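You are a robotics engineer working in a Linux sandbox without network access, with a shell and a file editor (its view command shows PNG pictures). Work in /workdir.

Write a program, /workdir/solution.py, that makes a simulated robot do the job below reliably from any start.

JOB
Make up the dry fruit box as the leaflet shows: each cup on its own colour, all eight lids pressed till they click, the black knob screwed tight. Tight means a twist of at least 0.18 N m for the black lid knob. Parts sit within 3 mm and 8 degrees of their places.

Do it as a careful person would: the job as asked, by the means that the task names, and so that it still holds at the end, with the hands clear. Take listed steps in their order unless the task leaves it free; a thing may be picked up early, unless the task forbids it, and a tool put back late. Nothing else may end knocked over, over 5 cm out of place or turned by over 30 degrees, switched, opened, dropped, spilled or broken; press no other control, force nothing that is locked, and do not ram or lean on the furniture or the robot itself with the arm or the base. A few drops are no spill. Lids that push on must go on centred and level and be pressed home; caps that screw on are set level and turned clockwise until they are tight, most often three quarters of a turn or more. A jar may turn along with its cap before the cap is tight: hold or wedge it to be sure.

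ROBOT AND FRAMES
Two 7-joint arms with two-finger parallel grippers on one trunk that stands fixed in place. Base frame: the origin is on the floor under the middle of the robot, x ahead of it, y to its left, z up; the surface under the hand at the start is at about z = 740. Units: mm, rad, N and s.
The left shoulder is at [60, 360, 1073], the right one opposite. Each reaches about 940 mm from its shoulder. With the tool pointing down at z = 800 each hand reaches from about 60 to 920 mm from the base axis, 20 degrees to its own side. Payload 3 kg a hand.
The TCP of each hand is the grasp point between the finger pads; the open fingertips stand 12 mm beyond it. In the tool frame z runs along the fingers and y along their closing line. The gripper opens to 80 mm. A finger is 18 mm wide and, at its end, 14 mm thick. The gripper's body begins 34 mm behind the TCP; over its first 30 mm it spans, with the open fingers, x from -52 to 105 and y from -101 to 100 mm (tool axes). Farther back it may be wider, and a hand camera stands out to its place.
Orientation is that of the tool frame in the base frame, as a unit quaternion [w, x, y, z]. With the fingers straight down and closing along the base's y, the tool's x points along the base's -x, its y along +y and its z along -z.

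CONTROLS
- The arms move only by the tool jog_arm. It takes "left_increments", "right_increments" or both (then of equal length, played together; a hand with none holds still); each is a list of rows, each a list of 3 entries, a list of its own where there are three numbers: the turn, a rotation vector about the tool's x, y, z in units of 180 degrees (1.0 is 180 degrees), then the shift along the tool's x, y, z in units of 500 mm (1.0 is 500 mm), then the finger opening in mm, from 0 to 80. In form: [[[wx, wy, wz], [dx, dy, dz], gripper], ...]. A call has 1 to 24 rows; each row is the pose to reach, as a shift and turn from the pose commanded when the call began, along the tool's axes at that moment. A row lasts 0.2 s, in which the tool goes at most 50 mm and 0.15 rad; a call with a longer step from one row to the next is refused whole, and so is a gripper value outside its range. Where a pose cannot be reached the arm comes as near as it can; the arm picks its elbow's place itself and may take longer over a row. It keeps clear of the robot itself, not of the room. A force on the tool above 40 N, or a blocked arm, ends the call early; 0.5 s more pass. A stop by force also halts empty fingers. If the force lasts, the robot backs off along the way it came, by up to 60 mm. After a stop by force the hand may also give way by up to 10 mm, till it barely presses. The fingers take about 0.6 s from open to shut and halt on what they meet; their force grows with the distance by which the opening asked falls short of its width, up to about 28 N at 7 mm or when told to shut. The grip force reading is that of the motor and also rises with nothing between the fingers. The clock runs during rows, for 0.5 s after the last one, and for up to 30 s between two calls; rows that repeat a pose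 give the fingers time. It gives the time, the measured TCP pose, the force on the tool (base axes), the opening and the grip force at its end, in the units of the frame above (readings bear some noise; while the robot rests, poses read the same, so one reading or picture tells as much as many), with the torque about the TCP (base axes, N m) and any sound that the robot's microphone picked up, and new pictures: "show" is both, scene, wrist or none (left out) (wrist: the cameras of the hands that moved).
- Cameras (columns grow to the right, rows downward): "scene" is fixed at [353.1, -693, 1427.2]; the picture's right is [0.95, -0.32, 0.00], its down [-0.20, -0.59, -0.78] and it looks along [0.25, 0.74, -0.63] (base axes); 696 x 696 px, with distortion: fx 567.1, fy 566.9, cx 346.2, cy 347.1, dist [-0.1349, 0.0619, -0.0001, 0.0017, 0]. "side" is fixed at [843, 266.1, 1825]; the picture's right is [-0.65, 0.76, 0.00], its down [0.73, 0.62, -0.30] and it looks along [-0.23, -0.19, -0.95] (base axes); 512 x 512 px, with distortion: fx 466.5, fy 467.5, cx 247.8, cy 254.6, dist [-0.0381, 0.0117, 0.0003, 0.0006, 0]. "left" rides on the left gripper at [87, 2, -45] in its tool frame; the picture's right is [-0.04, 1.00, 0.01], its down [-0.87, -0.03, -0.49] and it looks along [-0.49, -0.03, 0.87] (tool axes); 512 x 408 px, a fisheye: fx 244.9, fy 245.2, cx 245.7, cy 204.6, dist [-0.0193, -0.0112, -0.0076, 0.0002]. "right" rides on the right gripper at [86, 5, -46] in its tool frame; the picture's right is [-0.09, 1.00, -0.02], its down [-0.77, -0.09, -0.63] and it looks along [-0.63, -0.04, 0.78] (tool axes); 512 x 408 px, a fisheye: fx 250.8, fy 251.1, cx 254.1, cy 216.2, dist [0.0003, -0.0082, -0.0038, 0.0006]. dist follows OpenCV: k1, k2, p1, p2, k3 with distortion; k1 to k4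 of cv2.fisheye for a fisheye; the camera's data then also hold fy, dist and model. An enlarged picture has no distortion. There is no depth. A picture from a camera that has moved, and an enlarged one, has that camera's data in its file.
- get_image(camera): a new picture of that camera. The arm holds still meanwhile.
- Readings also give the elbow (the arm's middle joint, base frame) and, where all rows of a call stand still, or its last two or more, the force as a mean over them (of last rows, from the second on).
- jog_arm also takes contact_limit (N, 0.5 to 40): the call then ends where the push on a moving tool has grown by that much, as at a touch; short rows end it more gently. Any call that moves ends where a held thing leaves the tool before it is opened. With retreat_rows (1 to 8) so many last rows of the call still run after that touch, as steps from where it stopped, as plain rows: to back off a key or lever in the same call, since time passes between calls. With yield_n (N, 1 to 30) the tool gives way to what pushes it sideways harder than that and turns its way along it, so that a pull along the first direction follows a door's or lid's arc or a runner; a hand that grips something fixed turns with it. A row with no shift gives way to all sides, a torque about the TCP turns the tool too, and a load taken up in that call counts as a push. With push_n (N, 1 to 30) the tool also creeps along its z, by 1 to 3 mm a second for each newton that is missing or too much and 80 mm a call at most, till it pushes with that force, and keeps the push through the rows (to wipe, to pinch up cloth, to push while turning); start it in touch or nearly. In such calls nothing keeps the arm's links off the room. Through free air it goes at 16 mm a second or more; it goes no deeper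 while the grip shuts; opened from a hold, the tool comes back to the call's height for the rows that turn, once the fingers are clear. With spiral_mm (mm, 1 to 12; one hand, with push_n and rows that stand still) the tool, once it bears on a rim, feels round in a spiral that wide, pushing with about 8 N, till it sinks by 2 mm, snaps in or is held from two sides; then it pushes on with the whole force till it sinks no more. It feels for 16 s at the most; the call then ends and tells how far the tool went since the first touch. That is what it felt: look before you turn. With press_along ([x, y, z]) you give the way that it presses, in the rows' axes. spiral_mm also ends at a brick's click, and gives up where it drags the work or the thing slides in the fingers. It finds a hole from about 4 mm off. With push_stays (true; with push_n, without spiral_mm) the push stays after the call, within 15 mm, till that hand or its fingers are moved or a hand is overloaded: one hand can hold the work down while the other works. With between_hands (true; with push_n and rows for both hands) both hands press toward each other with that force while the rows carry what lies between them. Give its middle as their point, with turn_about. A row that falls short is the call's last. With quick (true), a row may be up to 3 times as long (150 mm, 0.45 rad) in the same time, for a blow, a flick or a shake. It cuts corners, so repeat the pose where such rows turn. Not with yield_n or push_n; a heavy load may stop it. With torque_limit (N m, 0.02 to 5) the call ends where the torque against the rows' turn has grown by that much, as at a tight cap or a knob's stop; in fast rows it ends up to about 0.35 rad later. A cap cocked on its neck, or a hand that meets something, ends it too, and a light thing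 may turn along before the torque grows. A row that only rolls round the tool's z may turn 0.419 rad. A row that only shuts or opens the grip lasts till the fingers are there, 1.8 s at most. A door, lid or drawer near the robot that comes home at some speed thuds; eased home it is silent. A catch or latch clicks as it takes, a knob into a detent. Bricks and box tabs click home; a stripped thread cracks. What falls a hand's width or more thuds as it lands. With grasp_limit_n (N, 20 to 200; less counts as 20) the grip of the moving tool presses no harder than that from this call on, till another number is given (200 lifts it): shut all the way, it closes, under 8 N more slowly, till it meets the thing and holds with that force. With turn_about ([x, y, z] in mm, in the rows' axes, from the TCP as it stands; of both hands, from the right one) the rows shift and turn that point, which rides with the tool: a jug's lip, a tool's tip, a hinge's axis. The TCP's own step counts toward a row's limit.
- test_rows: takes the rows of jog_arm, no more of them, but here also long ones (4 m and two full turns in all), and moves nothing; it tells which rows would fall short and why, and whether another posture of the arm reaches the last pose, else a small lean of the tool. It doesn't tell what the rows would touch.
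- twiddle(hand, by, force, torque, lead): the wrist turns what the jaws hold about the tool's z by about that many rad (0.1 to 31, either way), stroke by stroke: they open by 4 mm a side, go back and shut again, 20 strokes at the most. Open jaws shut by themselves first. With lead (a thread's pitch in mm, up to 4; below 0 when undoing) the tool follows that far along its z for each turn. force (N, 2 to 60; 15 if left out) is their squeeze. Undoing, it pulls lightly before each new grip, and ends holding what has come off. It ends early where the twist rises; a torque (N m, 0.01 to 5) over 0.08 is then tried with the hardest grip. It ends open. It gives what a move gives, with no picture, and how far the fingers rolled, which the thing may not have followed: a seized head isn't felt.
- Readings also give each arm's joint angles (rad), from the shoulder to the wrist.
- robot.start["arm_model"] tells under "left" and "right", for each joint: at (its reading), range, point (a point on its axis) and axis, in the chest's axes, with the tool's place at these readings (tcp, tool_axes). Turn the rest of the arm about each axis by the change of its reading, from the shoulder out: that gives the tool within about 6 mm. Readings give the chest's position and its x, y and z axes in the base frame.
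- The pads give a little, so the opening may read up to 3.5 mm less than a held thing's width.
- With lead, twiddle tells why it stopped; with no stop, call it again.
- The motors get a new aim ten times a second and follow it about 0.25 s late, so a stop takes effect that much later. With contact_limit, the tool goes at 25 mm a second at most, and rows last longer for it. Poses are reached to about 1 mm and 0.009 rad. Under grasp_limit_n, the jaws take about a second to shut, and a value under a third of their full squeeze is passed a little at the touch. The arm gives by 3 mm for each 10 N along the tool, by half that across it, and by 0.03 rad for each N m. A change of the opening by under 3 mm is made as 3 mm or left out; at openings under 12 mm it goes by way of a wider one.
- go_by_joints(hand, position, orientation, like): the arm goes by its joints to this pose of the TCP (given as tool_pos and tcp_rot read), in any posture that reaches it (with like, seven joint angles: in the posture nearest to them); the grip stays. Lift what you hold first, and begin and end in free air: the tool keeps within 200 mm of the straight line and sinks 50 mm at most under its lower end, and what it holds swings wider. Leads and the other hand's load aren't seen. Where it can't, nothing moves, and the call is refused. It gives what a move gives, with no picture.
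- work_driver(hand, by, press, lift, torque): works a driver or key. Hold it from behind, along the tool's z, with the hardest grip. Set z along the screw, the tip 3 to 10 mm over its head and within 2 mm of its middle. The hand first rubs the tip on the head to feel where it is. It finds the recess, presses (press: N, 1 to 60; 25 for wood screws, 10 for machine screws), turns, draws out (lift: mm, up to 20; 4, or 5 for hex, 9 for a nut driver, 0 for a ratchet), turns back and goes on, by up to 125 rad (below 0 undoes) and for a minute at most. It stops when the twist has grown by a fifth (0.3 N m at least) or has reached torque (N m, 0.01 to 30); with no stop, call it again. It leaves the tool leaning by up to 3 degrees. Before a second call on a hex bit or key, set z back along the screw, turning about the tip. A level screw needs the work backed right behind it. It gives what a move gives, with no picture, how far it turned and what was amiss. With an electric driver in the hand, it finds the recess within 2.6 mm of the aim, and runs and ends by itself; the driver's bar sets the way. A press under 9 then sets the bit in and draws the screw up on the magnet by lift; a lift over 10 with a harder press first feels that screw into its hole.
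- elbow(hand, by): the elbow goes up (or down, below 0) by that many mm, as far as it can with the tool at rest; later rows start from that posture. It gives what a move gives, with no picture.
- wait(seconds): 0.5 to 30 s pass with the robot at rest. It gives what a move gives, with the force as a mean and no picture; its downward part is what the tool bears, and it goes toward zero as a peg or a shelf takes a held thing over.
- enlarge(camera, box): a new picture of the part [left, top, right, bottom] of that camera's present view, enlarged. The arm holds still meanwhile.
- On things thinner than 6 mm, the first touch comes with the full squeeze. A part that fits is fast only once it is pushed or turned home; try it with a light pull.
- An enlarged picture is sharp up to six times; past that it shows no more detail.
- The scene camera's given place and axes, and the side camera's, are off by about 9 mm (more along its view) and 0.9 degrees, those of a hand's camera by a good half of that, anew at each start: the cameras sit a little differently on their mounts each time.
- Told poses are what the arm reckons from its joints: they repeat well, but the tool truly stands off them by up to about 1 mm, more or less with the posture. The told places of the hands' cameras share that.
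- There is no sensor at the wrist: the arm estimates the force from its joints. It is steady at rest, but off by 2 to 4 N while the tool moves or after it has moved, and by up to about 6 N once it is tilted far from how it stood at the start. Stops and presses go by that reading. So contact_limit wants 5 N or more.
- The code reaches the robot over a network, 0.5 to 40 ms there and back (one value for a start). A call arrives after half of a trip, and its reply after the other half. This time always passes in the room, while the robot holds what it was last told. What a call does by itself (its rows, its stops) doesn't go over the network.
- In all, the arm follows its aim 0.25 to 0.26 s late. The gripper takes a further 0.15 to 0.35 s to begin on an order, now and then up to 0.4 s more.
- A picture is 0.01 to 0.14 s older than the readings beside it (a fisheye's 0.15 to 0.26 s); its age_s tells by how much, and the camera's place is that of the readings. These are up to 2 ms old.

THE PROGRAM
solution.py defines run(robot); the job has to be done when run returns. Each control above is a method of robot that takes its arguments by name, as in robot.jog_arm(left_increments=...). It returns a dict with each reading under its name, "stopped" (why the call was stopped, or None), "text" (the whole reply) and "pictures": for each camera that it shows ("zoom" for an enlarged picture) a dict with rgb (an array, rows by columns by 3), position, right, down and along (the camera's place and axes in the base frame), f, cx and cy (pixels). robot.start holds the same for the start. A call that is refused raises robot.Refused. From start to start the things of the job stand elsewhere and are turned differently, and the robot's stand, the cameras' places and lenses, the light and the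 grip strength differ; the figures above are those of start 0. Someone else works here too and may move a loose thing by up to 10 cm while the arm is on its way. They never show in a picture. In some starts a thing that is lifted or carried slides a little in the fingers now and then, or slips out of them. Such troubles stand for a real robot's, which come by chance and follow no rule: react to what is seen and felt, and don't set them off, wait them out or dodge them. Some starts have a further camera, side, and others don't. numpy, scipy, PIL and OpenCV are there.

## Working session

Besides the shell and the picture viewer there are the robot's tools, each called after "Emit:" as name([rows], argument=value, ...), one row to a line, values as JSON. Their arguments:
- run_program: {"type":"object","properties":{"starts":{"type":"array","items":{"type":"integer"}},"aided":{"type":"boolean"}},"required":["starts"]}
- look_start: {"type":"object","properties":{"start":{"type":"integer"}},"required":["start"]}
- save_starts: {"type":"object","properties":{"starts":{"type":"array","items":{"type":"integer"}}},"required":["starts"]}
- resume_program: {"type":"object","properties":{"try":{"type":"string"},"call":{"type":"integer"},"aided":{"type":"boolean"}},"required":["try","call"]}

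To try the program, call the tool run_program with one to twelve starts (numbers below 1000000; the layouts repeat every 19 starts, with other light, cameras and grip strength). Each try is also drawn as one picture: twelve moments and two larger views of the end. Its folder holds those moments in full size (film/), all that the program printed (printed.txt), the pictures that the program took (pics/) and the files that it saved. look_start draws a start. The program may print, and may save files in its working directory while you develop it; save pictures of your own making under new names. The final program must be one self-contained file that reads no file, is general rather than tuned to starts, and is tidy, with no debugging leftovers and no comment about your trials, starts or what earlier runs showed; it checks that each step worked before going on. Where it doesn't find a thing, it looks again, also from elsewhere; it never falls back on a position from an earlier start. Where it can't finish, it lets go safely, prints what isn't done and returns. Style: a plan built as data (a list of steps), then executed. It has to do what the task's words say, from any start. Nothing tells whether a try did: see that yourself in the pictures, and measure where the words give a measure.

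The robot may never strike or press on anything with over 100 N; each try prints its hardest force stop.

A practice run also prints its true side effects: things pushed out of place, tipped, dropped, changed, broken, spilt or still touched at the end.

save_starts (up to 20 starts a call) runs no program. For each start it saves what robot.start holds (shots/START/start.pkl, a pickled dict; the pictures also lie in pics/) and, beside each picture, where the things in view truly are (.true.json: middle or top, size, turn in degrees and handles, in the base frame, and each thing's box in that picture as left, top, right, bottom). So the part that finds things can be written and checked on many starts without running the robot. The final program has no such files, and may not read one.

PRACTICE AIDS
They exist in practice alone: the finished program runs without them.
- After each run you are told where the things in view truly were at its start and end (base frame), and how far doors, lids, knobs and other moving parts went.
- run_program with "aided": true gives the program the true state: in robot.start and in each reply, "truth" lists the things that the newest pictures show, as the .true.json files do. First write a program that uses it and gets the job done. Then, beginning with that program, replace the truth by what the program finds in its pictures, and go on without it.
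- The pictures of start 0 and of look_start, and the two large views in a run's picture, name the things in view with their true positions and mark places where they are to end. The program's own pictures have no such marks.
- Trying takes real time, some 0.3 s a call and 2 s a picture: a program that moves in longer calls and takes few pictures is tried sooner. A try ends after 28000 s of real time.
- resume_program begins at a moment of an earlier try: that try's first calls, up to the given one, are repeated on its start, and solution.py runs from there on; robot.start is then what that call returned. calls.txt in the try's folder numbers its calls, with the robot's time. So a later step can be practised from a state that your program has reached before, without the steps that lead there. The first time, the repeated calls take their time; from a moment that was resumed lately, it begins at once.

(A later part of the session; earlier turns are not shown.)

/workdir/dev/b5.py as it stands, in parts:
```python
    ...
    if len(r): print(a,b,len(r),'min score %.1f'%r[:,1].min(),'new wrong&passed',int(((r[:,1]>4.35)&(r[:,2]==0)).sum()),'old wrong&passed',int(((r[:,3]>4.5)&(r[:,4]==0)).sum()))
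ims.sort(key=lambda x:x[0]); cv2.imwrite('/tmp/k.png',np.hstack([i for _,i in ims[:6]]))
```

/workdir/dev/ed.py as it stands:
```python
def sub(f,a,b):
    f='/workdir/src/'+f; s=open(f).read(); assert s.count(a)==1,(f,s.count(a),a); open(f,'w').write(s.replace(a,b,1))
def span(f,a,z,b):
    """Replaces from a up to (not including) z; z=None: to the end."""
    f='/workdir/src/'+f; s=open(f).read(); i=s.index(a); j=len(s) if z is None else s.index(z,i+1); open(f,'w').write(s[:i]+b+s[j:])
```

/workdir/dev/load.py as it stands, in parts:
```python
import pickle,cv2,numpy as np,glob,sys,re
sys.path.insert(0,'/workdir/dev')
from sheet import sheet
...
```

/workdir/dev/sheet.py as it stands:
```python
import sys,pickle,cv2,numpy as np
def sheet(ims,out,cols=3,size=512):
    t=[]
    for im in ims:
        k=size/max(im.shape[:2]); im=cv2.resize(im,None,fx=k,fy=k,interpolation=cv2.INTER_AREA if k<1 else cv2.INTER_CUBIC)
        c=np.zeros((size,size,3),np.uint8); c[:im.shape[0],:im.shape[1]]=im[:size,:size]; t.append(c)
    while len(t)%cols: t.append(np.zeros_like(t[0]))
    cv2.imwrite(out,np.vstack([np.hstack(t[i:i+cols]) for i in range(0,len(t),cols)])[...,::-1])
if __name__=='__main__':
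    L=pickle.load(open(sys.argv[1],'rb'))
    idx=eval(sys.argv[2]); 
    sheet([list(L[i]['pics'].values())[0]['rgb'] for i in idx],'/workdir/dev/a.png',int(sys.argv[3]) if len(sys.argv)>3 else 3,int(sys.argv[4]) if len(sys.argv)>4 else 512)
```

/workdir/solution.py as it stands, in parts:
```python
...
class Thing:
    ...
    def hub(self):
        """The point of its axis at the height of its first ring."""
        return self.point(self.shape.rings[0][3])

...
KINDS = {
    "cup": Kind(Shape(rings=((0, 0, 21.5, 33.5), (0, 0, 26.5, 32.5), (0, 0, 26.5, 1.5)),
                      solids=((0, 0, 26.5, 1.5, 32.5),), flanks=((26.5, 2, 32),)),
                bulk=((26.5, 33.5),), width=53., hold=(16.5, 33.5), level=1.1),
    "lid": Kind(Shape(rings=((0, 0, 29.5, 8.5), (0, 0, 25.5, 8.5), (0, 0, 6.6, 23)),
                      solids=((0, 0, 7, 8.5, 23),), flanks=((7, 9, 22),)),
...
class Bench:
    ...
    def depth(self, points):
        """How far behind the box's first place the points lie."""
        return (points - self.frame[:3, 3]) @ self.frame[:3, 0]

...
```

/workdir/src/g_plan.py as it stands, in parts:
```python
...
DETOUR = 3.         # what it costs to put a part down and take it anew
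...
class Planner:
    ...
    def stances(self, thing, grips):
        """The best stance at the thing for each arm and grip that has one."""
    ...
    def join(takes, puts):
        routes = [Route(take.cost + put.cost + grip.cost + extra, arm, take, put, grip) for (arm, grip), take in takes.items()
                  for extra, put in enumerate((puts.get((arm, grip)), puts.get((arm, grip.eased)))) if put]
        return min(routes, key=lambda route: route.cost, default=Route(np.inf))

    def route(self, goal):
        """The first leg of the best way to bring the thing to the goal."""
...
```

```bash
cd /workdir; cat src/g_plan.py src/h_job.py; sed -n 424,445p src/f_bench.py
```

```text
# ---------------------------------------------------------------- planning how to take and put a part

HOVER = 62.         # the hand's height over a part while it looks at it
DETOUR = 3.         # what it costs to put a part down and take it anew
AWKWARD = 18.       # a cost that makes a wider search worth while
# The hand cannot turn a part over by quite a right angle without touching the board. A part taken at
# the first pitch is put down as if held at the second, and settles by the difference.
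EASED = {1.22: 1., 2.2: 1.95, 2.78: 2.53}


@dataclass(frozen=True)
class Grip:
    pitch: float    # the fingers' lean against the part's axis
    shift: float    # how far that axis lies off the middle of the pads
    short: float    # by how much the fingers stop short of a full hold

    @property
    def cost(self):
        return 4 * min(abs(self.pitch), .5) ** 2 + (self.shift / 5) ** 4 + .2 * self.short

    @property
    def eased(self):
        return replace(self, pitch=np.sign(self.pitch) * EASED.get(abs(self.pitch), abs(self.pitch)))

    def tool(self, thing, yaw, cant=0.):
        """The tool's pose on the thing; yaw counts round the thing's axis, and a cant will tip the thing as it is gripped."""
        low, high = np.array(KINDS[thing.kind].hold) * thing.scale
        height, depth = (low + high + self.short * np.cos(self.pitch)) / 2, (high - low - self.short) / 2
        if thing.kind in ("lid", "cover", "collar") and abs(self.pitch) < 1:
            height = low + depth * np.cos(self.pitch) + 9 * abs(np.sin(self.pitch)) + 23 * abs(cant)
        axes = rot(swing(UP, thing.axis)) @ rot(heading(yaw) * cant) @ tool_axes(yaw, self.pitch)
        return pose(thing.foot + thing.axis * height - axes @ [self.shift, 0, TIP - depth], axes)


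@dataclass
class Stance:
    """A way for a hand to stand at a thing."""
    cost: float
    thing: Thing
    T: np.ndarray
    gap: float      # the room that is left round the fingers


@dataclass
class Route:
    cost: float
    arm: Arm = None
    take: Stance = None
    put: Stance = None
    grip: Grip = None


def way_out(T):
    """The direction nearest to up in which open fingers leave what is between them."""
    return unit(UP - T[2, 1] * T[:3, 1])


class Planner:
    """Chooses the arm, the grip and, where one reach will not do, a place to put the part down on the way."""

    def __init__(self, bench, thing, thorough=False):
        self.bench, self.thing = bench, thing
        self.cants = (0, .08, -.08, .16, -.16) if thorough else (0,)
        others = [other for other in bench.loose + bench.fitted if other is not thing]
        self.obstacles = np.array([(0, 0, 0, 0)] + [
            (*other.point(top / 2)[:2], other.scale * (radius + top / 2 * np.sin(other.tilt)),
             max(other.point(top)[2], other.foot[2]) + radius * np.sin(other.tilt))
            for other in others for radius, top in KINDS[other.kind].bulk])
        pitches = (.12, .25, .42) + (.33, .6, .8) * thorough + (np.pi / 2, *EASED, *EASED.values()) * thing.fallen
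        shifts = (0, 2.5, -2.5, 4.5, -4.5) if thing.kind == "cup" and not thing.fallen else (0,)
        depths = {"cup": (0, 3, 6), "knob": (0, 2.5, 5)}.get(thing.kind, (0,))
        self.grips = [Grip(*values) for values in itertools.product((0, *pitches, *-np.array(pitches)), shifts, depths)]

    def gaps(self, thing, T, opening):
        """The room left between the fingers and other things, between them and the box's wall, and round the hand's body."""
        bench = self.bench
        fingers, body = (carried(T, points) for points in hand_points(opening))
        if fingers[:, 2].min() < lowest(thing) + .5:
            return np.full(3, -np.inf)
        points = np.vstack([fingers, body])
        beside = np.linalg.norm(points[:, None, :2] - self.obstacles[:, :2], axis=-1) - self.obstacles[:, 2]
        things = np.maximum(beside, 3 * (points[:, 2:] - self.obstacles[:, 3])).min(1)
        things = np.minimum(things, (points[:, 2] - bench.backdrop(points)) / 2)
        local = bench.box.local(points)
        outside = (np.hypot(local[:, 0], local[:, 1]) - BOX_RADIUS) * (-1 if bench.in_box(thing.hub) else 1)
        wall = np.maximum(outside - 1.2, local[:, 2] - BOX_RIM)
        radius, top = KINDS[thing.kind].bulk[0]
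        local = thing.local(body)
        own = np.maximum(np.hypot(local[:, 0], local[:, 1]) - radius, np.abs(local[:, 2] - top / 2) - top / 2)
        floor = body[:, 2].min() - min(bench.board, lowest(thing) + 4)
        count = len(fingers)
        room = min(things[count:].min(), wall[count:].min(), own.min(), floor + 2) - 3
        return np.array([things[:count].min(), wall[:count].min(), room])

    def stances(self, thing, grips):
        """The best stance at the thing for each arm and grip that has one."""
        seat = thing.kind == "cup" and self.bench.in_box(thing.hub)
        first = bearing(thing.axis if thing.tilt > .01 else thing.foot - self.bench.box.foot)
        yaws = first + np.concatenate([turns(24)] + [turns(2) + off for off in (-.17, -.1, -.05, .05, .1, .17) if seat])
        cants = self.cants if thing is self.thing else (0,)
        opening = KINDS[thing.kind].width * thing.scale + (3 if seat else 8)

        @lru_cache(maxsize=None)
        def options(arm, pitch):
            """The yaws and cants that the arm can take, the easiest first."""
            found = []
            for yaw, cant in itertools.product(yaws, cants) if norm(thing.hub - arm.shoulder) < 1000 else ():
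                T = Grip(pitch, 0, 0).tool(thing, yaw, cant)
                if T[2, 2] < -.35 and abs(T[2, 1]) < .2:
                    strain = max(arm.strain(T), arm.strain(shifted(T, UP * HOVER)))
                    lean = 4 * (1 + T[2, 2]) + 8 * abs(T[2, 1]) + (girth(thing) * cant) ** 2 / 6
                    snags = sum(6 * (T[:3, 1] @ line) ** 6 for line in thing.snags)
                    found.append((strain + lean + snags + .15 * (1 + T[0, 0]), yaw, cant))
            return sorted(found)

        table = {}
        for arm, grip in itertools.product(self.bench.arms, grips):
            best = Stance(np.inf, thing, None, 0)
            for cost, yaw, cant in options(arm, grip.pitch):
                if cost >= best.cost:
                    break
                T = grip.tool(thing, yaw, cant)
                gaps = self.gaps(thing, T, opening)
                cost += np.sum((np.maximum(5 - gaps, 0) / 3) ** 2) * (1 - grip.short / 20)
                if cost < best.cost and np.all(gaps > [-8 if seat else -2.5, -2, 0]):
                    best = Stance(cost, thing, T, gaps[:2].min())
            if best.cost < np.inf:
                table[arm, grip] = best
        return table

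    def resting_places(self):
        """The thing as it could be put down on free parts of the board, where both arms reach it best."""
        bench, thing = self.bench, self.thing
        blocks = np.vstack([self.obstacles[:, :3], [*bench.box.foot[:2], BOX_RADIUS * bench.scale + 10]])
        spots = []
        for x, y in itertools.product(range(300, 800, 12), range(-400, 450, 12)):
            room = (np.hypot(blocks[:, 0] - x, blocks[:, 1] - y) - blocks[:, 2]).min() - girth(thing)
            if room > 12 and cv2.pointPolygonTest(bench.area, (x, y), True) > 18:
                spots.append((np.hypot(x - 430, y) - 4 * min(room, 110 if thing.fallen else 40), x, y))
        chosen = []
        for _, x, y in sorted(spots):
            if len(chosen) < 5 and all(np.hypot(x - a, y - b) > 70 for a, b in chosen):
                chosen.append((x, y))
        axes = [UP] + leanings(np.pi / 2, 4) * thing.fallen
        return [bench.on_board(replace(thing, T=pose([x, y, 0]), snags=()).turned_to(axis)) for x, y in chosen for axis in axes]

    @staticmethod
    def join(takes, puts):
        routes = [Route(take.cost + put.cost + grip.cost + extra, arm, take, put, grip) for (arm, grip), take in takes.items()
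                  for extra, put in enumerate((puts.get((arm, grip)), puts.get((arm, grip.eased)))) if put]
        return min(routes, key=lambda route: route.cost, default=Route(np.inf))

    def route(self, goal):
        """The first leg of the best way to bring the thing to the goal."""
        takes = self.stances(self.thing, self.grips)
        puts = self.stances(goal, [grip for grip in self.grips if abs(grip.pitch) < (.01 if goal.kind == "knob" else .5)])
        best = self.join(takes, puts)
        least = min((put.cost + grip.cost for (_, grip), put in puts.items()), default=np.inf)
        if best.cost > least + DETOUR:
            stops = [self.stances(place, self.grips) for place in self.resting_places()]
            hops = np.array([[self.join(stop, other).cost + DETOUR for other in stops] for stop in stops])
            rests = np.array([self.join(stop, puts).cost for stop in stops])
            for _ in stops[:2]:
                rests = np.minimum(rests, (hops + rests).min(1))
            for stop, rest in zip(stops, rests):
                leg = self.join(takes, stop)
                best = min(best, replace(leg, cost=leg.cost + DETOUR + rest), key=lambda route: route.cost)
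        return best


# ---------------------------------------------------------------- the job

@dataclass(frozen=True)
class Step:
    kind: str           # the part
    seat: str           # the colour of the seat that it belongs to
    finish: str         # how it is made fast: the name of a method of Job

    @property
    def part(self):
        return self.kind, self.seat if self.kind == "cup" else ""

    @property
    def loose_fit(self):
        return self.finish in ("set_in", "slip_on")

    def __str__(self):
        return {"cup": f"{self.seat} cup", "lid": f"lid of the {self.seat} cup", "cover": "window lid"}.get(self.kind, self.kind)


LEAFLET = (("red",), ("blue", "yellow"), ("purple", "orange"), ("white", "green"))
PLAN = [Step(kind, seat, finish) for seats in LEAFLET
        for kind, finish in (("cup", "set_in"), ("lid", "click_on")) for seat in seats]
PLAN += [Step("cover", "", "click_on"), Step("collar", "", "slip_on"), Step("knob", "", "screw_on")]

BASES = {"lid": "cup", "collar": "cover", "knob": "collar"}     # what each part goes on
TIGHT = .18     # N m


def brought(thing, goal):
    """The least motion that takes the thing to the goal's place and axis."""
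    return pose(goal.foot, rot(swing(thing.axis, goal.axis))) @ pose(-thing.foot)


@contextmanager
def noting_snag(thing, stance):
    """After a trouble, the thing is next taken along another line."""
    try:
        yield
    except Trouble:
        thing.snags += (stance.T[:3, 1],)
        raise


class Job:
    ATTEMPTS = 9

    def __init__(self, robot):
        self.robot = robot
        self.arms = [Arm(robot, side) for side in ("left", "right")]
        self.bench = Bench(self.arms, [step.part for step in PLAN])
        self.arm = None
        self.box_lost = False
        self.load = None        # the thing in the fingers, placed in the tool frame
        self.felt = None        # the last step whose part was felt or heard to go home

    @property
    def held(self):
        return replace(self.load, T=self.arm.T @ self.load.T)

    @property
    def holding(self):
        return bool(self.load) and self.arm.width > KINDS[self.load.kind].width * self.load.scale - 7 and self.arm.squeeze > 8

    def prepare(self):
        bench = self.bench
        self.persist("finding the box", bench.find_box)
        bench.survey(least=4)
        bench.mark_out()
        for t in bench.loose: print('FOUND', t.kind, t.colour, t.foot.round(1), round(np.degrees(t.tilt)), round(t.match, 2))  #dev
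        print('LACK', bench.lacking())  #dev
        for arm in self.arms:
            self.persist(f"truing up the {arm.side} camera", bench.true_up, arm)

    def sight(self, step):
        """Measures anew what the part is to go on, from the hand that holds the part; gives its place."""
        bench, arm = self.bench, self.arm
        view = arm.look() if step.kind == "cover" or bench.covered else arm.look(bench.box.point(20), 110)
        if not bench.track_box(view if step.kind == "cover" else view.past(as_block(self.held))):
            self.box_lost = True
            raise Trouble("the box is not where it was")
        if step.kind in BASES:
            base = bench.place_of(BASES[step.kind], step.seat)
            view = arm.look(base.hub, 42 if step.kind == "lid" else 28).past(as_block(self.held), bench.filled_box)
            seen = settle(base, view, leeway(10, 1.5), reach=4.)
            print('sight', base.kind, (seen.foot - base.foot).round(1), round(seen.match, 2))  #dev
            if seen.match > .55:
                bench.box = bench.box.moved(seen.foot - base.foot)
        return bench.place_of(step.kind, step.seat)

    # -- taking

    def choose(self, step):
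        """Of the things that would do, the one nearest to the box that has given the least trouble."""
        bench = self.bench
        bench.loose = [thing for thing in bench.loose if len(thing.snags) < 6]
        for height in (280, 390):
            if not any(thing.part == step.part for thing in bench.loose):
                bench.survey(height=height)
        things = [thing for thing in bench.loose if thing.part == step.part]
        if not things:
            raise DeadEnd(f"the {step} is not to be seen")
        return min(things, key=lambda thing: (len(thing.snags) // 2, norm(thing.foot - bench.box.foot)))

    def hover(self, thing, goal):
        """Brings a hand over the thing, and looks; gives the route for the thing as it is seen from there."""
        bench = self.bench
        for _ in range(4):
            bench.make_room(thing)
            route = Planner(bench, thing).route(goal)
            if route.cost > AWKWARD or thing.snags:
                route = Planner(bench, thing, thorough=True).route(goal)
            if route.cost == np.inf:
                thing.snags += (UP, UP)
                raise Trouble("no hand can get at it")
            print('route', route.arm.side, round(route.cost, 1), 'final' if route.put.thing is goal else route.put.thing.foot.round(), 'gaps', round(route.take.gap, 1), round(route.put.gap, 1), route.grip.pitch, route.grip.shift, route.grip.short)  #dev
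            self.arm = route.arm
            with noting_snag(thing, route.take):
                bench.travel(self.arm, shifted(route.take.T, HOVER * way_out(route.take.T)))
            seen = bench.examine(thing, self.arm.look(thing.hub, girth(thing) + 24))
            if not seen:
                bench.loose.remove(thing)
                bench.survey(thing.hub)
                raise Trouble("it is no longer where it was")
            motion = brought(thing, seen)
            close = norm(seen.hub - thing.hub) < 7 and norm(seen.axis - thing.axis) < .08
            thing.T = seen.T
            if close:
                route.take.T = motion @ route.take.T
                return route
        raise Trouble("the pictures of it do not agree")

    def take(self, thing, stance):
        arm, width = self.arm, KINDS[thing.kind].width * thing.scale
        out = way_out(stance.T)
        top = underside(thing)[:, 2].max() if thing.fallen else thing.point(KINDS[thing.kind].bulk[-1][1])[2]
        if self.bench.in_box(thing.hub, girth(thing) + 25):
            top = max(top, self.bench.box.point(BOX_RIM)[2])
        depth = top - carried(stance.T, hand_points(width)[0])[:, 2].min() + 4 + girth(thing) * .3 * (thing.tilt > .1)
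        arm.move(shifted(stance.T, depth * out), opening=width + 8 + 2 * np.clip(stance.gap - 2.5, -1.5, 4), step=20, rest=2)
        for limit in (7, 8):
            if not arm.move(stance.T, step=5, contact_limit=limit)["stopped"] or norm((arm.T - stance.T)[:3, 3]) <= 2:
                break
        else:
            raise Trouble("the fingers met something on their way down")
        arm.move(arm.aim, opening=width - 9, rest=4)
        print('grip', round(arm.width - width, 1), (arm.T - stance.T)[:3, 3].round(1))  #dev
        if not -6.5 < arm.width - width < 2.5:
            raise Trouble("the fingers did not close on it")
        load = replace(thing, T=np.linalg.inv(arm.T) @ thing.T, snags=())
        load = load.turned_to(unit(load.axis * [1, 0, 1]))      # the pads square it and centre it
        self.load = load.moved(load.foot * [0, -1, 0])
        self.bench.loose.remove(thing)
        if arm.move(shifted(arm.aim, 24 * out), step=8)["stopped"] or not self.holding:
            raise Trouble("it did not come up with the hand")

    def check_grip(self):
        """Measures how the part sits in the fingers, which press a thin cup oval."""
        arm, held, across = self.arm, self.held, self.load.T[1, :3]
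        give = max(0, 1 - (arm.width + .7) / (2 * girth(held))) * (held.kind == "cup")
        squash = pose(0, np.eye(3) - give * np.outer(across, across))
        held.T = held.T @ squash
        view = arm.look() if held.kind == "cover" else arm.look(held.hub, girth(held) + 16)
        slid = [held.moved(-UP * drop) for drop in range(2, 15, 2)]
        kept = settle(held, view, leeway(3, 6), slid, reach=2.)
        axes = [rot(arm.T[:3, 1] * angle) @ held.axis for angle in (-.3, -.15, .15, .3)]
        free = settle(kept, view, leeway(3, 6, turn=.2 * arm.T[:3, 1]), map(kept.turned_to, axes), reach=4.)
        print('in hand', (kept.foot - held.foot).round(1), round(kept.match, 2), np.degrees(swing(held.axis, free.axis) @ arm.T[:3, :3]).round(1), round(free.match, 2), 'foot', carried(np.linalg.inv(arm.T), kept.foot).round(1))  #dev
        seen = free if free.match > kept.match + .08 and norm(free.axis - kept.axis) * girth(held) > .9 else kept
        if seen.match < .65:
            askew = settle(held, view, leeway(3, 6, .3), map(held.turned_to, leanings(.15, 8) + leanings(.3, 8)), reach=4.)
            print('askew', round(np.degrees(askew.tilt)), round(askew.match, 2))  #dev
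            seen = askew if askew.match > .82 else seen
        if seen.match < (.68 if held.shape.smooth else .45):
            raise Trouble("it does not sit in the fingers as it should")
        self.load = replace(seen, T=np.linalg.inv(arm.T) @ seen.T @ np.linalg.inv(squash))

    def let_go(self, spare=8.):
        """Opens the fingers and draws the hand back; gives the thing as it was left."""
        arm, thing = self.arm, self.held
        arm.move(arm.aim, opening=KINDS[thing.kind].width * thing.scale + spare, rest=4)
        self.load = None
        out = way_out(arm.aim)
        arm.move(shifted(arm.aim, 8 * out), shifted(arm.aim, 20 * out), shifted(arm.aim, HOVER * out), step=22)
        arm.move(arm.aim, opening=WIDE)
        return thing

    def lower(self, goal, start, beyond=1.):
        """Lowers the part to the goal, slowly from start mm above it; gives how far it stayed short."""
        arm, bench = self.arm, self.bench
        T = brought(self.held, goal) @ arm.T
        entry = max(start + 4, bench.box.point(BOX_RIM)[2] + 5 - goal.foot[2] if bench.in_box(goal.hub) else 0)
        arm.move(at_height(T, max(arm.aim[2, 3], T[2, 3] + entry)), shifted(T, UP * entry), step=15, rest=1)
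        for height, step, limit in ((start, 5, 8), (-beyond, 2, 6), (-beyond, 1.5, 9)):
            if self.holding and self.held.foot[2] - goal.foot[2] > height + 2.5:
                T = shifted(arm.aim, goal.foot - self.held.foot)
                arm.move(at_height(T, arm.aim[2, 3] - .5), shifted(T, UP * height), step=step, contact_limit=limit)
                print('lower', (self.held.foot - goal.foot).round(1))  #dev
        if not self.holding:
            raise Trouble("it left the fingers")
        return self.held.foot[2] - goal.foot[2]

    def fetch(self, thing, step):
        """Ends with the thing in the fingers, over its place."""
        for _ in range(5):
            goal = self.bench.place_of(step.kind, step.seat)
            route = self.hover(thing, goal)
            with noting_snag(thing, route.take):
                self.take(thing, route.take)
            final = route.put.thing is goal
            rise = {"cup": 72, "lid": 55, "cover": 30, "collar": 50, "knob": 40}[step.kind] if final else 48
            self.bench.travel(self.arm, shifted(route.put.T, UP * rise * self.bench.scale), self.held)
            self.check_grip()
            if final:
                return
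            place = replace(thing, T=route.put.T @ np.linalg.inv(route.take.T) @ thing.T)
            self.lower(self.bench.on_board(place) if thing.fallen else route.put.thing, 6, 2.5)
            thing = self.let_go()
            self.bench.loose.append(thing)
        raise Trouble("it cannot be brought to its place")

    # -- making parts fast

    def press(self, force, rows, **options):
        arm = self.arm
        return arm.play([arm.aim] * rows, push_n=force, press_along=(-arm.aim[2, :3]).round(3).tolist(), **options)

    def set_in(self, goal):
        short = self.lower(goal, 15)
        if short > 16:
            raise Trouble("something is in its way")
        if short > 3.5:
            self.press(6, 4, spiral_mm=3)
            print('pressed', (self.held.foot - goal.foot).round(1))  #dev
        self.let_go(3.)

    def click_on(self, goal):
        clicks = self.arm.clicks
        if self.lower(goal, 12) < 12:
            for options in ({}, {"spiral_mm": 3}):
                self.press(28, 12, **options)
                print('pressed', (self.held.foot - goal.foot).round(1))  #dev
                if self.arm.clicks > clicks and (options or self.held.foot[2] < goal.foot[2] + 2):
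                    self.let_go()
                    return
        raise Trouble("it did not click")

    def slip_on(self, goal):
        if self.lower(goal, 25) > 3:
            self.press(8, 6, spiral_mm=3)
            print('pressed', (self.held.foot - goal.foot).round(1))  #dev
        if self.held.foot[2] > goal.foot[2] + 10:
            raise Trouble("it does not go over the stud")
        self.let_go()

    def screw_on(self, goal):
        arm = self.arm
        arm.wind_back(2.8)
        if self.lower(goal, THREAD + 8, 0) > THREAD + 5:
            raise Trouble("it does not sit on the stud")
        arm.turn(2.8, push_n=4)
        for _ in range(8):
            if arm.twiddle(by=25, force=20, torque=.07, lead=LEAD)["stopped"] and self.tighten():
                self.let_go()
                return
        arm.twiddle(by=-31, force=60, lead=-LEAD)
        raise Trouble("it does not get tight")

    def tighten(self):
        """Turns the knob on in short steps, pushing so that the box stays; tells whether the twist was enough."""
        arm = self.arm
        arm.wind_back(2.)
        idle = np.mean([arm.turn(.08) for _ in range(8)])
        arm.move(arm.aim, opening=0, rest=6)
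        if not self.holding:
            raise Trouble("it is no longer between the fingers")
        twists = []
        while len(twists) < 3 or len(twists) < 14 and np.mean(twists[-3:]) < 1.5 * TIGHT:
            twists.append(arm.turn(.08, push_n=8) - idle)
        twist = np.mean(twists[-3 if len(twists) < 14 else -8:])
        print('twists', round(idle, 2), np.round(twists, 2))  #dev
        print(f"knob: twist {twist:.2f} N m")
        return twist > 1.1 * TIGHT

    # -- doing a step, and doing it again

    def attempt(self, step):
        bench = self.bench
        thing = self.choose(step)
        if (step.loose_fit or step is self.felt) and bench.in_place(thing, step.seat):
            bench.loose.remove(thing)
        else:
            self.fetch(thing, step)
            getattr(self, step.finish)(self.sight(step))
            self.felt = step
            self.confirm(step)
        bench.done.append((step.kind, step.seat))
        bench.wanted -= Counter([step.part])

    def confirm(self, step):
        """Looks whether the part that the hand has just left is in its place."""
        bench = self.bench
        goal = bench.place_of(step.kind, step.seat)
        view = self.arm.look() if step.kind == "cover" else self.arm.look(goal.hub, girth(goal) + 20)
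        view = view.past(bench.filled_box)
        seen = settle(goal, view, leeway(6, .5))
        free = settle(seen, view, leeway(6, 4, .2), [goal.turned_to(axis).moved(UP * 4) for axis in leanings(.18, 12)])
        print('PLACED', step, (seen.foot - goal.foot).round(1), round(seen.match, 2), 'free', round(np.degrees(free.tilt)), round(free.foot[2] - goal.foot[2]), round(free.match, 2))  #dev
        if free.match > seen.match + .12:
            seen = free
        if seen.match > .55 and not step.loose_fit:
            return
        if not bench.track_box(self.arm.look().past(as_block(seen))):
            bench.refind_box()
        if seen.match < .55 or not bench.in_place(seen, step.seat):
            bench.loose += [replace(seen, tint=tint_of(seen, view))] * (seen.match > .6)
            bench.survey(goal.hub)
            raise Trouble("it does not sit in its place")

    def put_down(self):
        """Leaves what the hand holds on a free part of the board."""
        arm, bench = self.arm, self.bench
        arm.move(shifted(arm.aim, UP * 30), step=10)
        for place, yaw in itertools.product(Planner(bench, self.held).resting_places(), (0, .8, -.8)):
            T = pose(place.foot, rot(UP * yaw)) @ pose(-self.held.foot) @ arm.T
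            if self.holding and arm.strain(T) < 3:
                bench.travel(arm, shifted(T, UP * (50 + self.held.foot[2] - lowest(self.held))), self.held)
                self.lower(bench.on_board(self.held), 15, 15)
                bench.loose.append(self.let_go())
                return

    def recover(self):
        """Frees the hand after a trouble, and looks for what has been lost."""
        arm, bench = self.arm, self.bench
        if self.holding:
            with suppress(Trouble, self.robot.Refused):
                self.put_down()
        if self.holding:
            arm.move(at_height(arm.aim, bench.board), step=5, contact_limit=7)
        if arm:
            lost, self.load = self.load, None
            arm.move(arm.aim, opening=arm.width + 8 * (arm.squeeze > 8), rest=3)
            arm.move(shifted(arm.aim, way_out(arm.aim) * 40), step=15)
            where = arm.T[:3, 3]
            if self.box_lost:
                self.box_lost = False
                bench.refind_box()
            if lost:
                bench.survey(where)

    def persist(self, name, action, *arguments):
        for _ in range(self.ATTEMPTS):
            try:
                return action(*arguments)
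            except (Trouble, self.robot.Refused) as trouble:
                print(f"{name}: {trouble}")
                print('TROUBLE', name, trouble)  #dev
                with suppress(Trouble):
                    self.recover()
        raise DeadEnd(f"{name} failed {self.ATTEMPTS} times")


def run(robot):
    job, steps = Job(robot), list(PLAN)
    try:
        job.prepare()
        while steps:
            print('STEP', steps[0])  #dev
            job.persist(steps[0], job.attempt, steps[0])
            steps.pop(0)
        print("The box is made up.")
    except (DeadEnd, Trouble, robot.Refused) as trouble:
        print(f"Stopped: {trouble}. Not done: {', '.join(map(str, steps))}.")
    for arm in job.arms:
        with suppress(robot.Refused):
            arm.park()
    def travel(self, arm, goal, held=None):
        """Takes the hand to a pose, over all that stands on the table but no higher than it has to."""
        points = np.vstack(hand_points(arm.width))
        if held:
            points = np.vstack([points, carried(np.linalg.inv(arm.T), underside(held))])
        top = self.box.foot[2] + self.scale * (BOX_RIM + (28 if self.covered else 0))
        path = [arm.aim] + arm.between(arm.aim, goal, 30 if held else 44, .13)
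        heights = []
        for T in path:
            room = carried(T, points)
            over_box = np.linalg.norm((room - self.box.foot)[:, :2], axis=1) < BOX_RADIUS * self.scale + 25
            floor = np.maximum(np.where(over_box, top, self.board + 36), self.backdrop(room)) + 12
            heights.append(T[2, 3] + np.max(floor - room[:, 2]))
        heights = maximum_filter1d(heights, 3)
        heights = np.minimum(np.maximum.accumulate(heights), np.maximum.accumulate(heights[::-1])[::-1])
        if not held:
            heights = np.maximum(heights, [T[2, 3] for T in path])
        reply = self.use(arm).move(*map(at_height, path, heights), goal, opening=None if held else WIDE, rest=1)
        if reply["stopped"] or norm((arm.T - goal)[:3, 3]) > 8:
            raise Trouble(f"the {arm.side} hand did not get to where it was sent: {reply['stopped'] or 'out of reach'}")
```

```bash
cd /workdir; grep -n -i "knob" src/e_parts.py src/a_geometry.py | cut -c1-220; ls runs/028_start30007/pics | grep png | sed -n '125,150p' | tr '\n' ' '; python3 - <<'EOF'
import sys; sys.path.insert(0,'/workdir/dev')
from load import *
import pickle
ims=[]
with open('/workdir/runs/028_start30007/rec.pkl','rb') as f:
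    for i in range(481):
        n,kw,r=pickle.load(f)
        if i in (452,458,467,470,480):
            p=list(r['pictures'].values())[0]; im=cv2.resize(cv2.imdecode(p['rgb'],-1),(380,380))[...,::-1].copy(); cv2.putText(im,str(i),(5,20),0,.7,(255,255,255),2); ims.append(im)
cv2.imwrite('/tmp/k.png',np.hstack(ims))
EOF
```

```text
src/e_parts.py:12:THREAD = 6.5            # how far the knob sinks as it is screwed on
src/e_parts.py:39:    "knob": Kind(Shape(rings=((0, 0, 17, 21.7), (0, 0, 17, 15.7), (0, 0, 17, 27.8), (0, 0, 10.2, 0), (0, 0, 12.5, 32)),
src/a_geometry.py:1:"""Makes up the dry fruit box: cups and their lids, the window lid, the collar and the knob."""
269_zoom.png 270_zoom.png 278_zoom.png 280_zoom.png 287_zoom.png 288_zoom.png 289_zoom.png 298_zoom.png 301_zoom.png 308_zoom.png 309_zoom.png 316_zoom.png 317_right.png 319_zoom.png 326_zoom.png 327_zoom.png 335_zoom.png 336_right.png 338_zoom.png 345_zoom.png 346_zoom.png 347_zoom.png 355_zoom.png 357_zoom.png 364_zoom.png 365_zoom.png 
```

View /tmp/k.png

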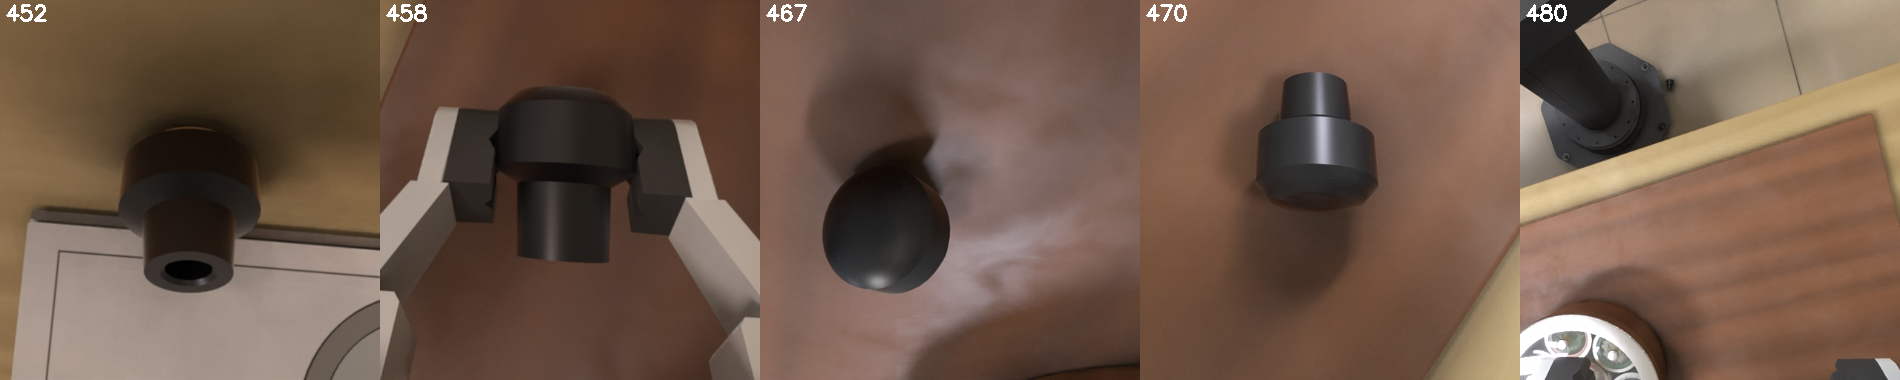

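```bash
cd /workdir/dev; python3 - <<'EOF'
from ed import *
f='g_plan.py'
sub(f,"""        opening = KINDS[thing.kind].width * thing.scale + (3 if seat else 8)
""","""        opening = KINDS[thing.kind].width * thing.scale + (3 if seat else 8)
""")
sub(f,"""                spots.append((np.hypot(x - 430, y) - 4 * min(room, 110 if thing.fallen else 40), x, y))
""","""                spots.append((np.hypot(x - 430, y) + 40 * self.risk(x, y) - 4 * min(room, 110 if thing.fallen else 40), x, y))
""")
sub(f,"""    def resting_places(self):
""","""    def risk(self, x, y):
        \"\"\"What it costs to leave a thing that can roll this near to the table's front edge.\"\"\"
        return self.thing.fallen * max(0., -self.bench.depth(np.array([x, y, self.bench.board]))) / 60

    def resting_places(self):
""")
sub(f,"""            stops = [self.stances(place, self.grips) for place in self.resting_places()]
""","""            places = self.resting_places()
            stops = [self.stances(place, self.grips) for place in places]
""")
sub(f,"""            for stop, rest in zip(stops, rests):
                leg = self.join(takes, stop)
                best = min(best, replace(leg, cost=leg.cost + DETOUR + rest), key=lambda route: route.cost)
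""","""            for place, stop, rest in zip(places, stops, rests):
                leg = self.join(takes, stop)
                leg.cost += DETOUR + self.risk(*place.hub[:2]) + rest
                best = min(best, leg, key=lambda route: route.cost)
""")
EOF
cd ..; grep -h "^TROUBLE" runs/028_*/printed.txt | cut -c1-150; grep -h "box score" runs/028_*/printed.txt | awk '{printf "%.1f ", $3}'; echo; grep -h "^knob: twist" runs/028_*/printed.txt | tr '\n' ' '; echo; cat runs/026_start2017/printed.txt runs/026_start2006/printed.txt; cat dev/final_026.py dev/rec.py > solution.py; python3 -m py_compile solution.py; cat dev/rec.py | head -40
```

```text
TROUBLE lid of the red cup it is no longer where it was
TROUBLE orange cup it does not sit in the fingers as it should
TROUBLE lid of the green cup the left hand did not get to where it was sent: out of reach
TROUBLE knob the right hand did not get to where it was sent: stopped in row 8 (right hand): the held thing left the tool; the commanded pose is now t
TROUBLE blue cup the left hand did not get to where it was sent: out of reach
TROUBLE knob the left hand did not get to where it was sent: stopped in row 6 (left hand): the held thing left the tool; the commanded pose is now the
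6.4 6.7 6.3 6.5 5.3 5.2 6.3 6.7 6.2 5.6 6.1 6.6 5.6 6.4 5.6 6.2 
knob: twist 0.36 N m knob: twist 0.33 N m knob: twist 0.52 N m knob: twist 0.47 N m knob: twist 0.32 N m knob: twist 0.45 N m knob: twist 0.41 N m 
blue cup: the left hand did not get to where it was sent: out of reach
green cup: it is no longer where it was
knob: the left hand did not get to where it was sent: out of reach
knob: twist 0.31 N m
The box is made up.
knob: twist 0.31 N m
The box is made up.


# ---- development shim
import pickle as _pk, traceback as _tb, time as _tm
class _Rec:
    def __init__(s, robot):
        s._r = robot; s.start = robot.start; s.Refused = robot.Refused
        s._f = open('rec.pkl', 'wb'); _pk.dump(('start', {}, s._pack(robot.start)), s._f); s.n = 0
    def _pack(s, r):
        r = dict(r); r['pictures'] = {c: {**p, 'rgb': cv2.imencode('.png', p['rgb'])[1]} for c, p in r.get('pictures', {}).items()}
        return r
    def __getattr__(s, name):
        def call(**kw):
            s.n += 1
            try: r = getattr(s._r, name)(**kw)
            except s.Refused as e:
                _pk.dump((name, kw, str(e)), s._f); print('#%d REFUSED' % s.n, e); raise
            _pk.dump((name, kw, s._pack(r)), s._f); s._f.flush()
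            if 't' in r:
                h = kw.get('hand') or ('left' if 'left_increments' in kw else 'right')
                extra = [l for l in r['text'].split('\n') if not l.startswith(('left_', 'right_', 'chest', 't:')) and 'joints allow' not in l]
                o = {k: v for k, v in kw.items() if 'incr' not in k and k != 'press_along'}
                extra = [re.sub(r"stopped in row (\d+) .*force on the tool changed.*", r'touch@\1', l) for l in extra]
                print('  #%d' % s.n, r['t'], h[0], r[h + '_tool_pos'], 'F', r[h + '_wrist_force'], 'Tz', r[h + '_torque'][2], 'w', r[h + '_gripper_width'], r[h + '_grip_force'], o or '', extra or '')
            else: print('  #%d' % s.n, name)
            return r
        return call
_run = run
def run(robot):
    t = _tm.process_time()
    try: _run(_Rec(robot))
    except Exception: print(_tb.format_exc())
    print('cpu', round(_tm.process_time() - t)); print('\n' * 3000)
```

Emit:
run_program(starts=[2006,2017])

```text
start 2006: the program ran to its end; ended at 863 s after 423 calls; force stops 0; side effects: none; picture: runs/029_start2006/film.png
truly, at the start (base frame, mm): red cashew cup middle [731.0, -198.0, 763.0], turned 175.0 degrees; blue almond cup middle [551.0, 75.0, 763.0], turned -55.0 degrees; yellow raisin cup middle [690.0, 137.0, 763.0], turned 79.0 degrees; purple pistachio cup middle [766.0, 107.0, 763.0], turned -69.0 degrees; orange cardamom cup middle [555.0, -296.0, 763.0], turned 55.0 degrees; green melon seed cup middle [585.0, 234.0, 763.0], turned 114.0 degrees; white date cup middle [523.0, -190.0, 763.0], turned 3.0 degrees; brass knob collar middle [527.0, -84.0, 752.0], turned 95.0 degrees; small clear cup lid middle [595.0, -399.0, 758.0], turned 144.0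 degrees; small clear cup lid middle [555.0, -15.0, 758.0], turned 125.0 degrees; small clear cup lid middle [555.0, 320.0, 758.0], turned 66.0 degrees; small clear cup lid middle [690.0, -375.0, 758.0], turned 151.0 degrees; small clear cup lid middle [592.0, 142.0, 758.0], turned -122.0 degrees; small clear cup lid middle [787.0, -360.0, 758.0], turned 47.0 degrees; small clear cup lid middle [679.0, -255.0, 758.0], turned -117.0 degrees; large window lid middle [750.0, 262.0, 762.0], turned 116.0 degrees
truly, at the end (base frame, mm): red cashew cup middle [718.0, -30.0, 766.0], turned 111.0 degrees; blue almond cup middle [779.0, -30.0, 766.0], turned -49.0 degrees; yellow raisin cup middle [748.0, -83.0, 766.0], turned 27.0 degrees; purple pistachio cup middle [687.0, -82.0, 766.0], turned -63.0 degrees; orange cardamom cup middle [657.0, -29.0, 766.0], turned 51.0 degrees; green melon seed cup middle [688.0, 24.0, 766.0], turned 58.0 degrees; white date cup middle [749.0, 23.0, 766.0], turned 74.0 degrees; brass knob collar middle [718.0, -30.0, 816.0], turned 94.0 degrees; small clear cup lid middle [688.0, 24.0, 789.0], turned 121.0 degrees; small clear cup lid middle [718.0, -30.0, 789.0], turned 131.0 degrees; small clear cup lid middle [749.0, 23.0, 789.0], turned 100.0 degrees; small clear cup lid middle [657.0, -29.0, 789.0], turned 156.0 degrees; small clear cup lid middle [779.0, -30.0, 789.0], turned -111.0 degrees; small clear cup lid middle [687.0, -82.0, 789.0], turned 80.0 degrees; small clear cup lid middle [748.0, -83.0, 789.0], turned -153.0 degrees; large window lid middle [717.0, -29.0, 814.0], turned 121.0 degrees

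start 2017: the program ran to its end; ended at 958 s after 485 calls; force stops 0; side effects: none; picture: runs/029_start2017/film.png
truly, at the start (base frame, mm): red cashew cup middle [717.0, -178.0, 762.0], turned 136.0 degrees; blue almond cup middle [372.0, 467.0, 762.0], turned -99.0 degrees; yellow raisin cup middle [511.0, -274.0, 762.0], turned 118.0 degrees; purple pistachio cup middle [440.0, -146.0, 762.0], turned 69.0 degrees; orange cardamom cup middle [582.0, -145.0, 762.0], turned 152.0 degrees; green melon seed cup middle [417.0, 43.0, 762.0], turned -49.0 degrees; white date cup middle [653.0, -136.0, 762.0], turned -91.0 degrees; brass knob collar middle [434.0, -314.0, 746.0], turned 88.0 degrees; small clear cup lid middle [602.0, 278.0, 757.0], turned -1.0 degrees; small clear cup lid middle [530.0, 271.0, 757.0], turned -121.0 degrees; small clear cup lid middle [601.0, -236.0, 757.0], turned -46.0 degrees; small clear cup lid middle [394.0, 339.0, 757.0], turned 37.0 degrees; small clear cup lid middle [443.0, 270.0, 757.0], turned 109.0 degrees; small clear cup lid middle [426.0, 198.0, 757.0], turned -10.0 degrees; small clear cup lid middle [620.0, -26.0, 757.0], turned -34.0 degrees; large window lid middle [546.0, 423.0, 761.0], turned 157.0 degrees
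truly, at the end (base frame, mm): red cashew cup middle [570.0, 121.0, 766.0], turned 144.0 degrees; blue almond cup middle [634.0, 129.0, 766.0], turned -73.0 degrees; yellow raisin cup middle [609.0, 70.0, 766.0], turned 79.0 degrees; purple pistachio cup middle [546.0, 62.0, 766.0], turned 121.0 degrees; orange cardamom cup middle [507.0, 114.0, 766.0], turned 148.0 degrees; green melon seed cup middle [533.0, 172.0, 766.0], turned -102.0 degrees; white date cup middle [596.0, 180.0, 766.0], turned -21.0 degrees; brass knob collar middle [571.0, 122.0, 818.0], turned 171.0 degrees; small clear cup lid middle [609.0, 70.0, 790.0], turned 76.0 degrees; small clear cup lid middle [634.0, 129.0, 790.0], turned -55.0 degrees; small clear cup lid middle [533.0, 172.0, 790.0], turned -58.0 degrees; small clear cup lid middle [596.0, 180.0, 790.0], turned 35.0 degrees; small clear cup lid middle [507.0, 114.0, 790.0], turned 112.0 degrees; small clear cup lid middle [546.0, 62.0, 790.0], turned 26.0 degrees; small clear cup lid middle [570.0, 121.0, 790.0], turned -127.0 degrees; large window lid middle [571.0, 122.0, 815.0], turned 152.0 degrees
```

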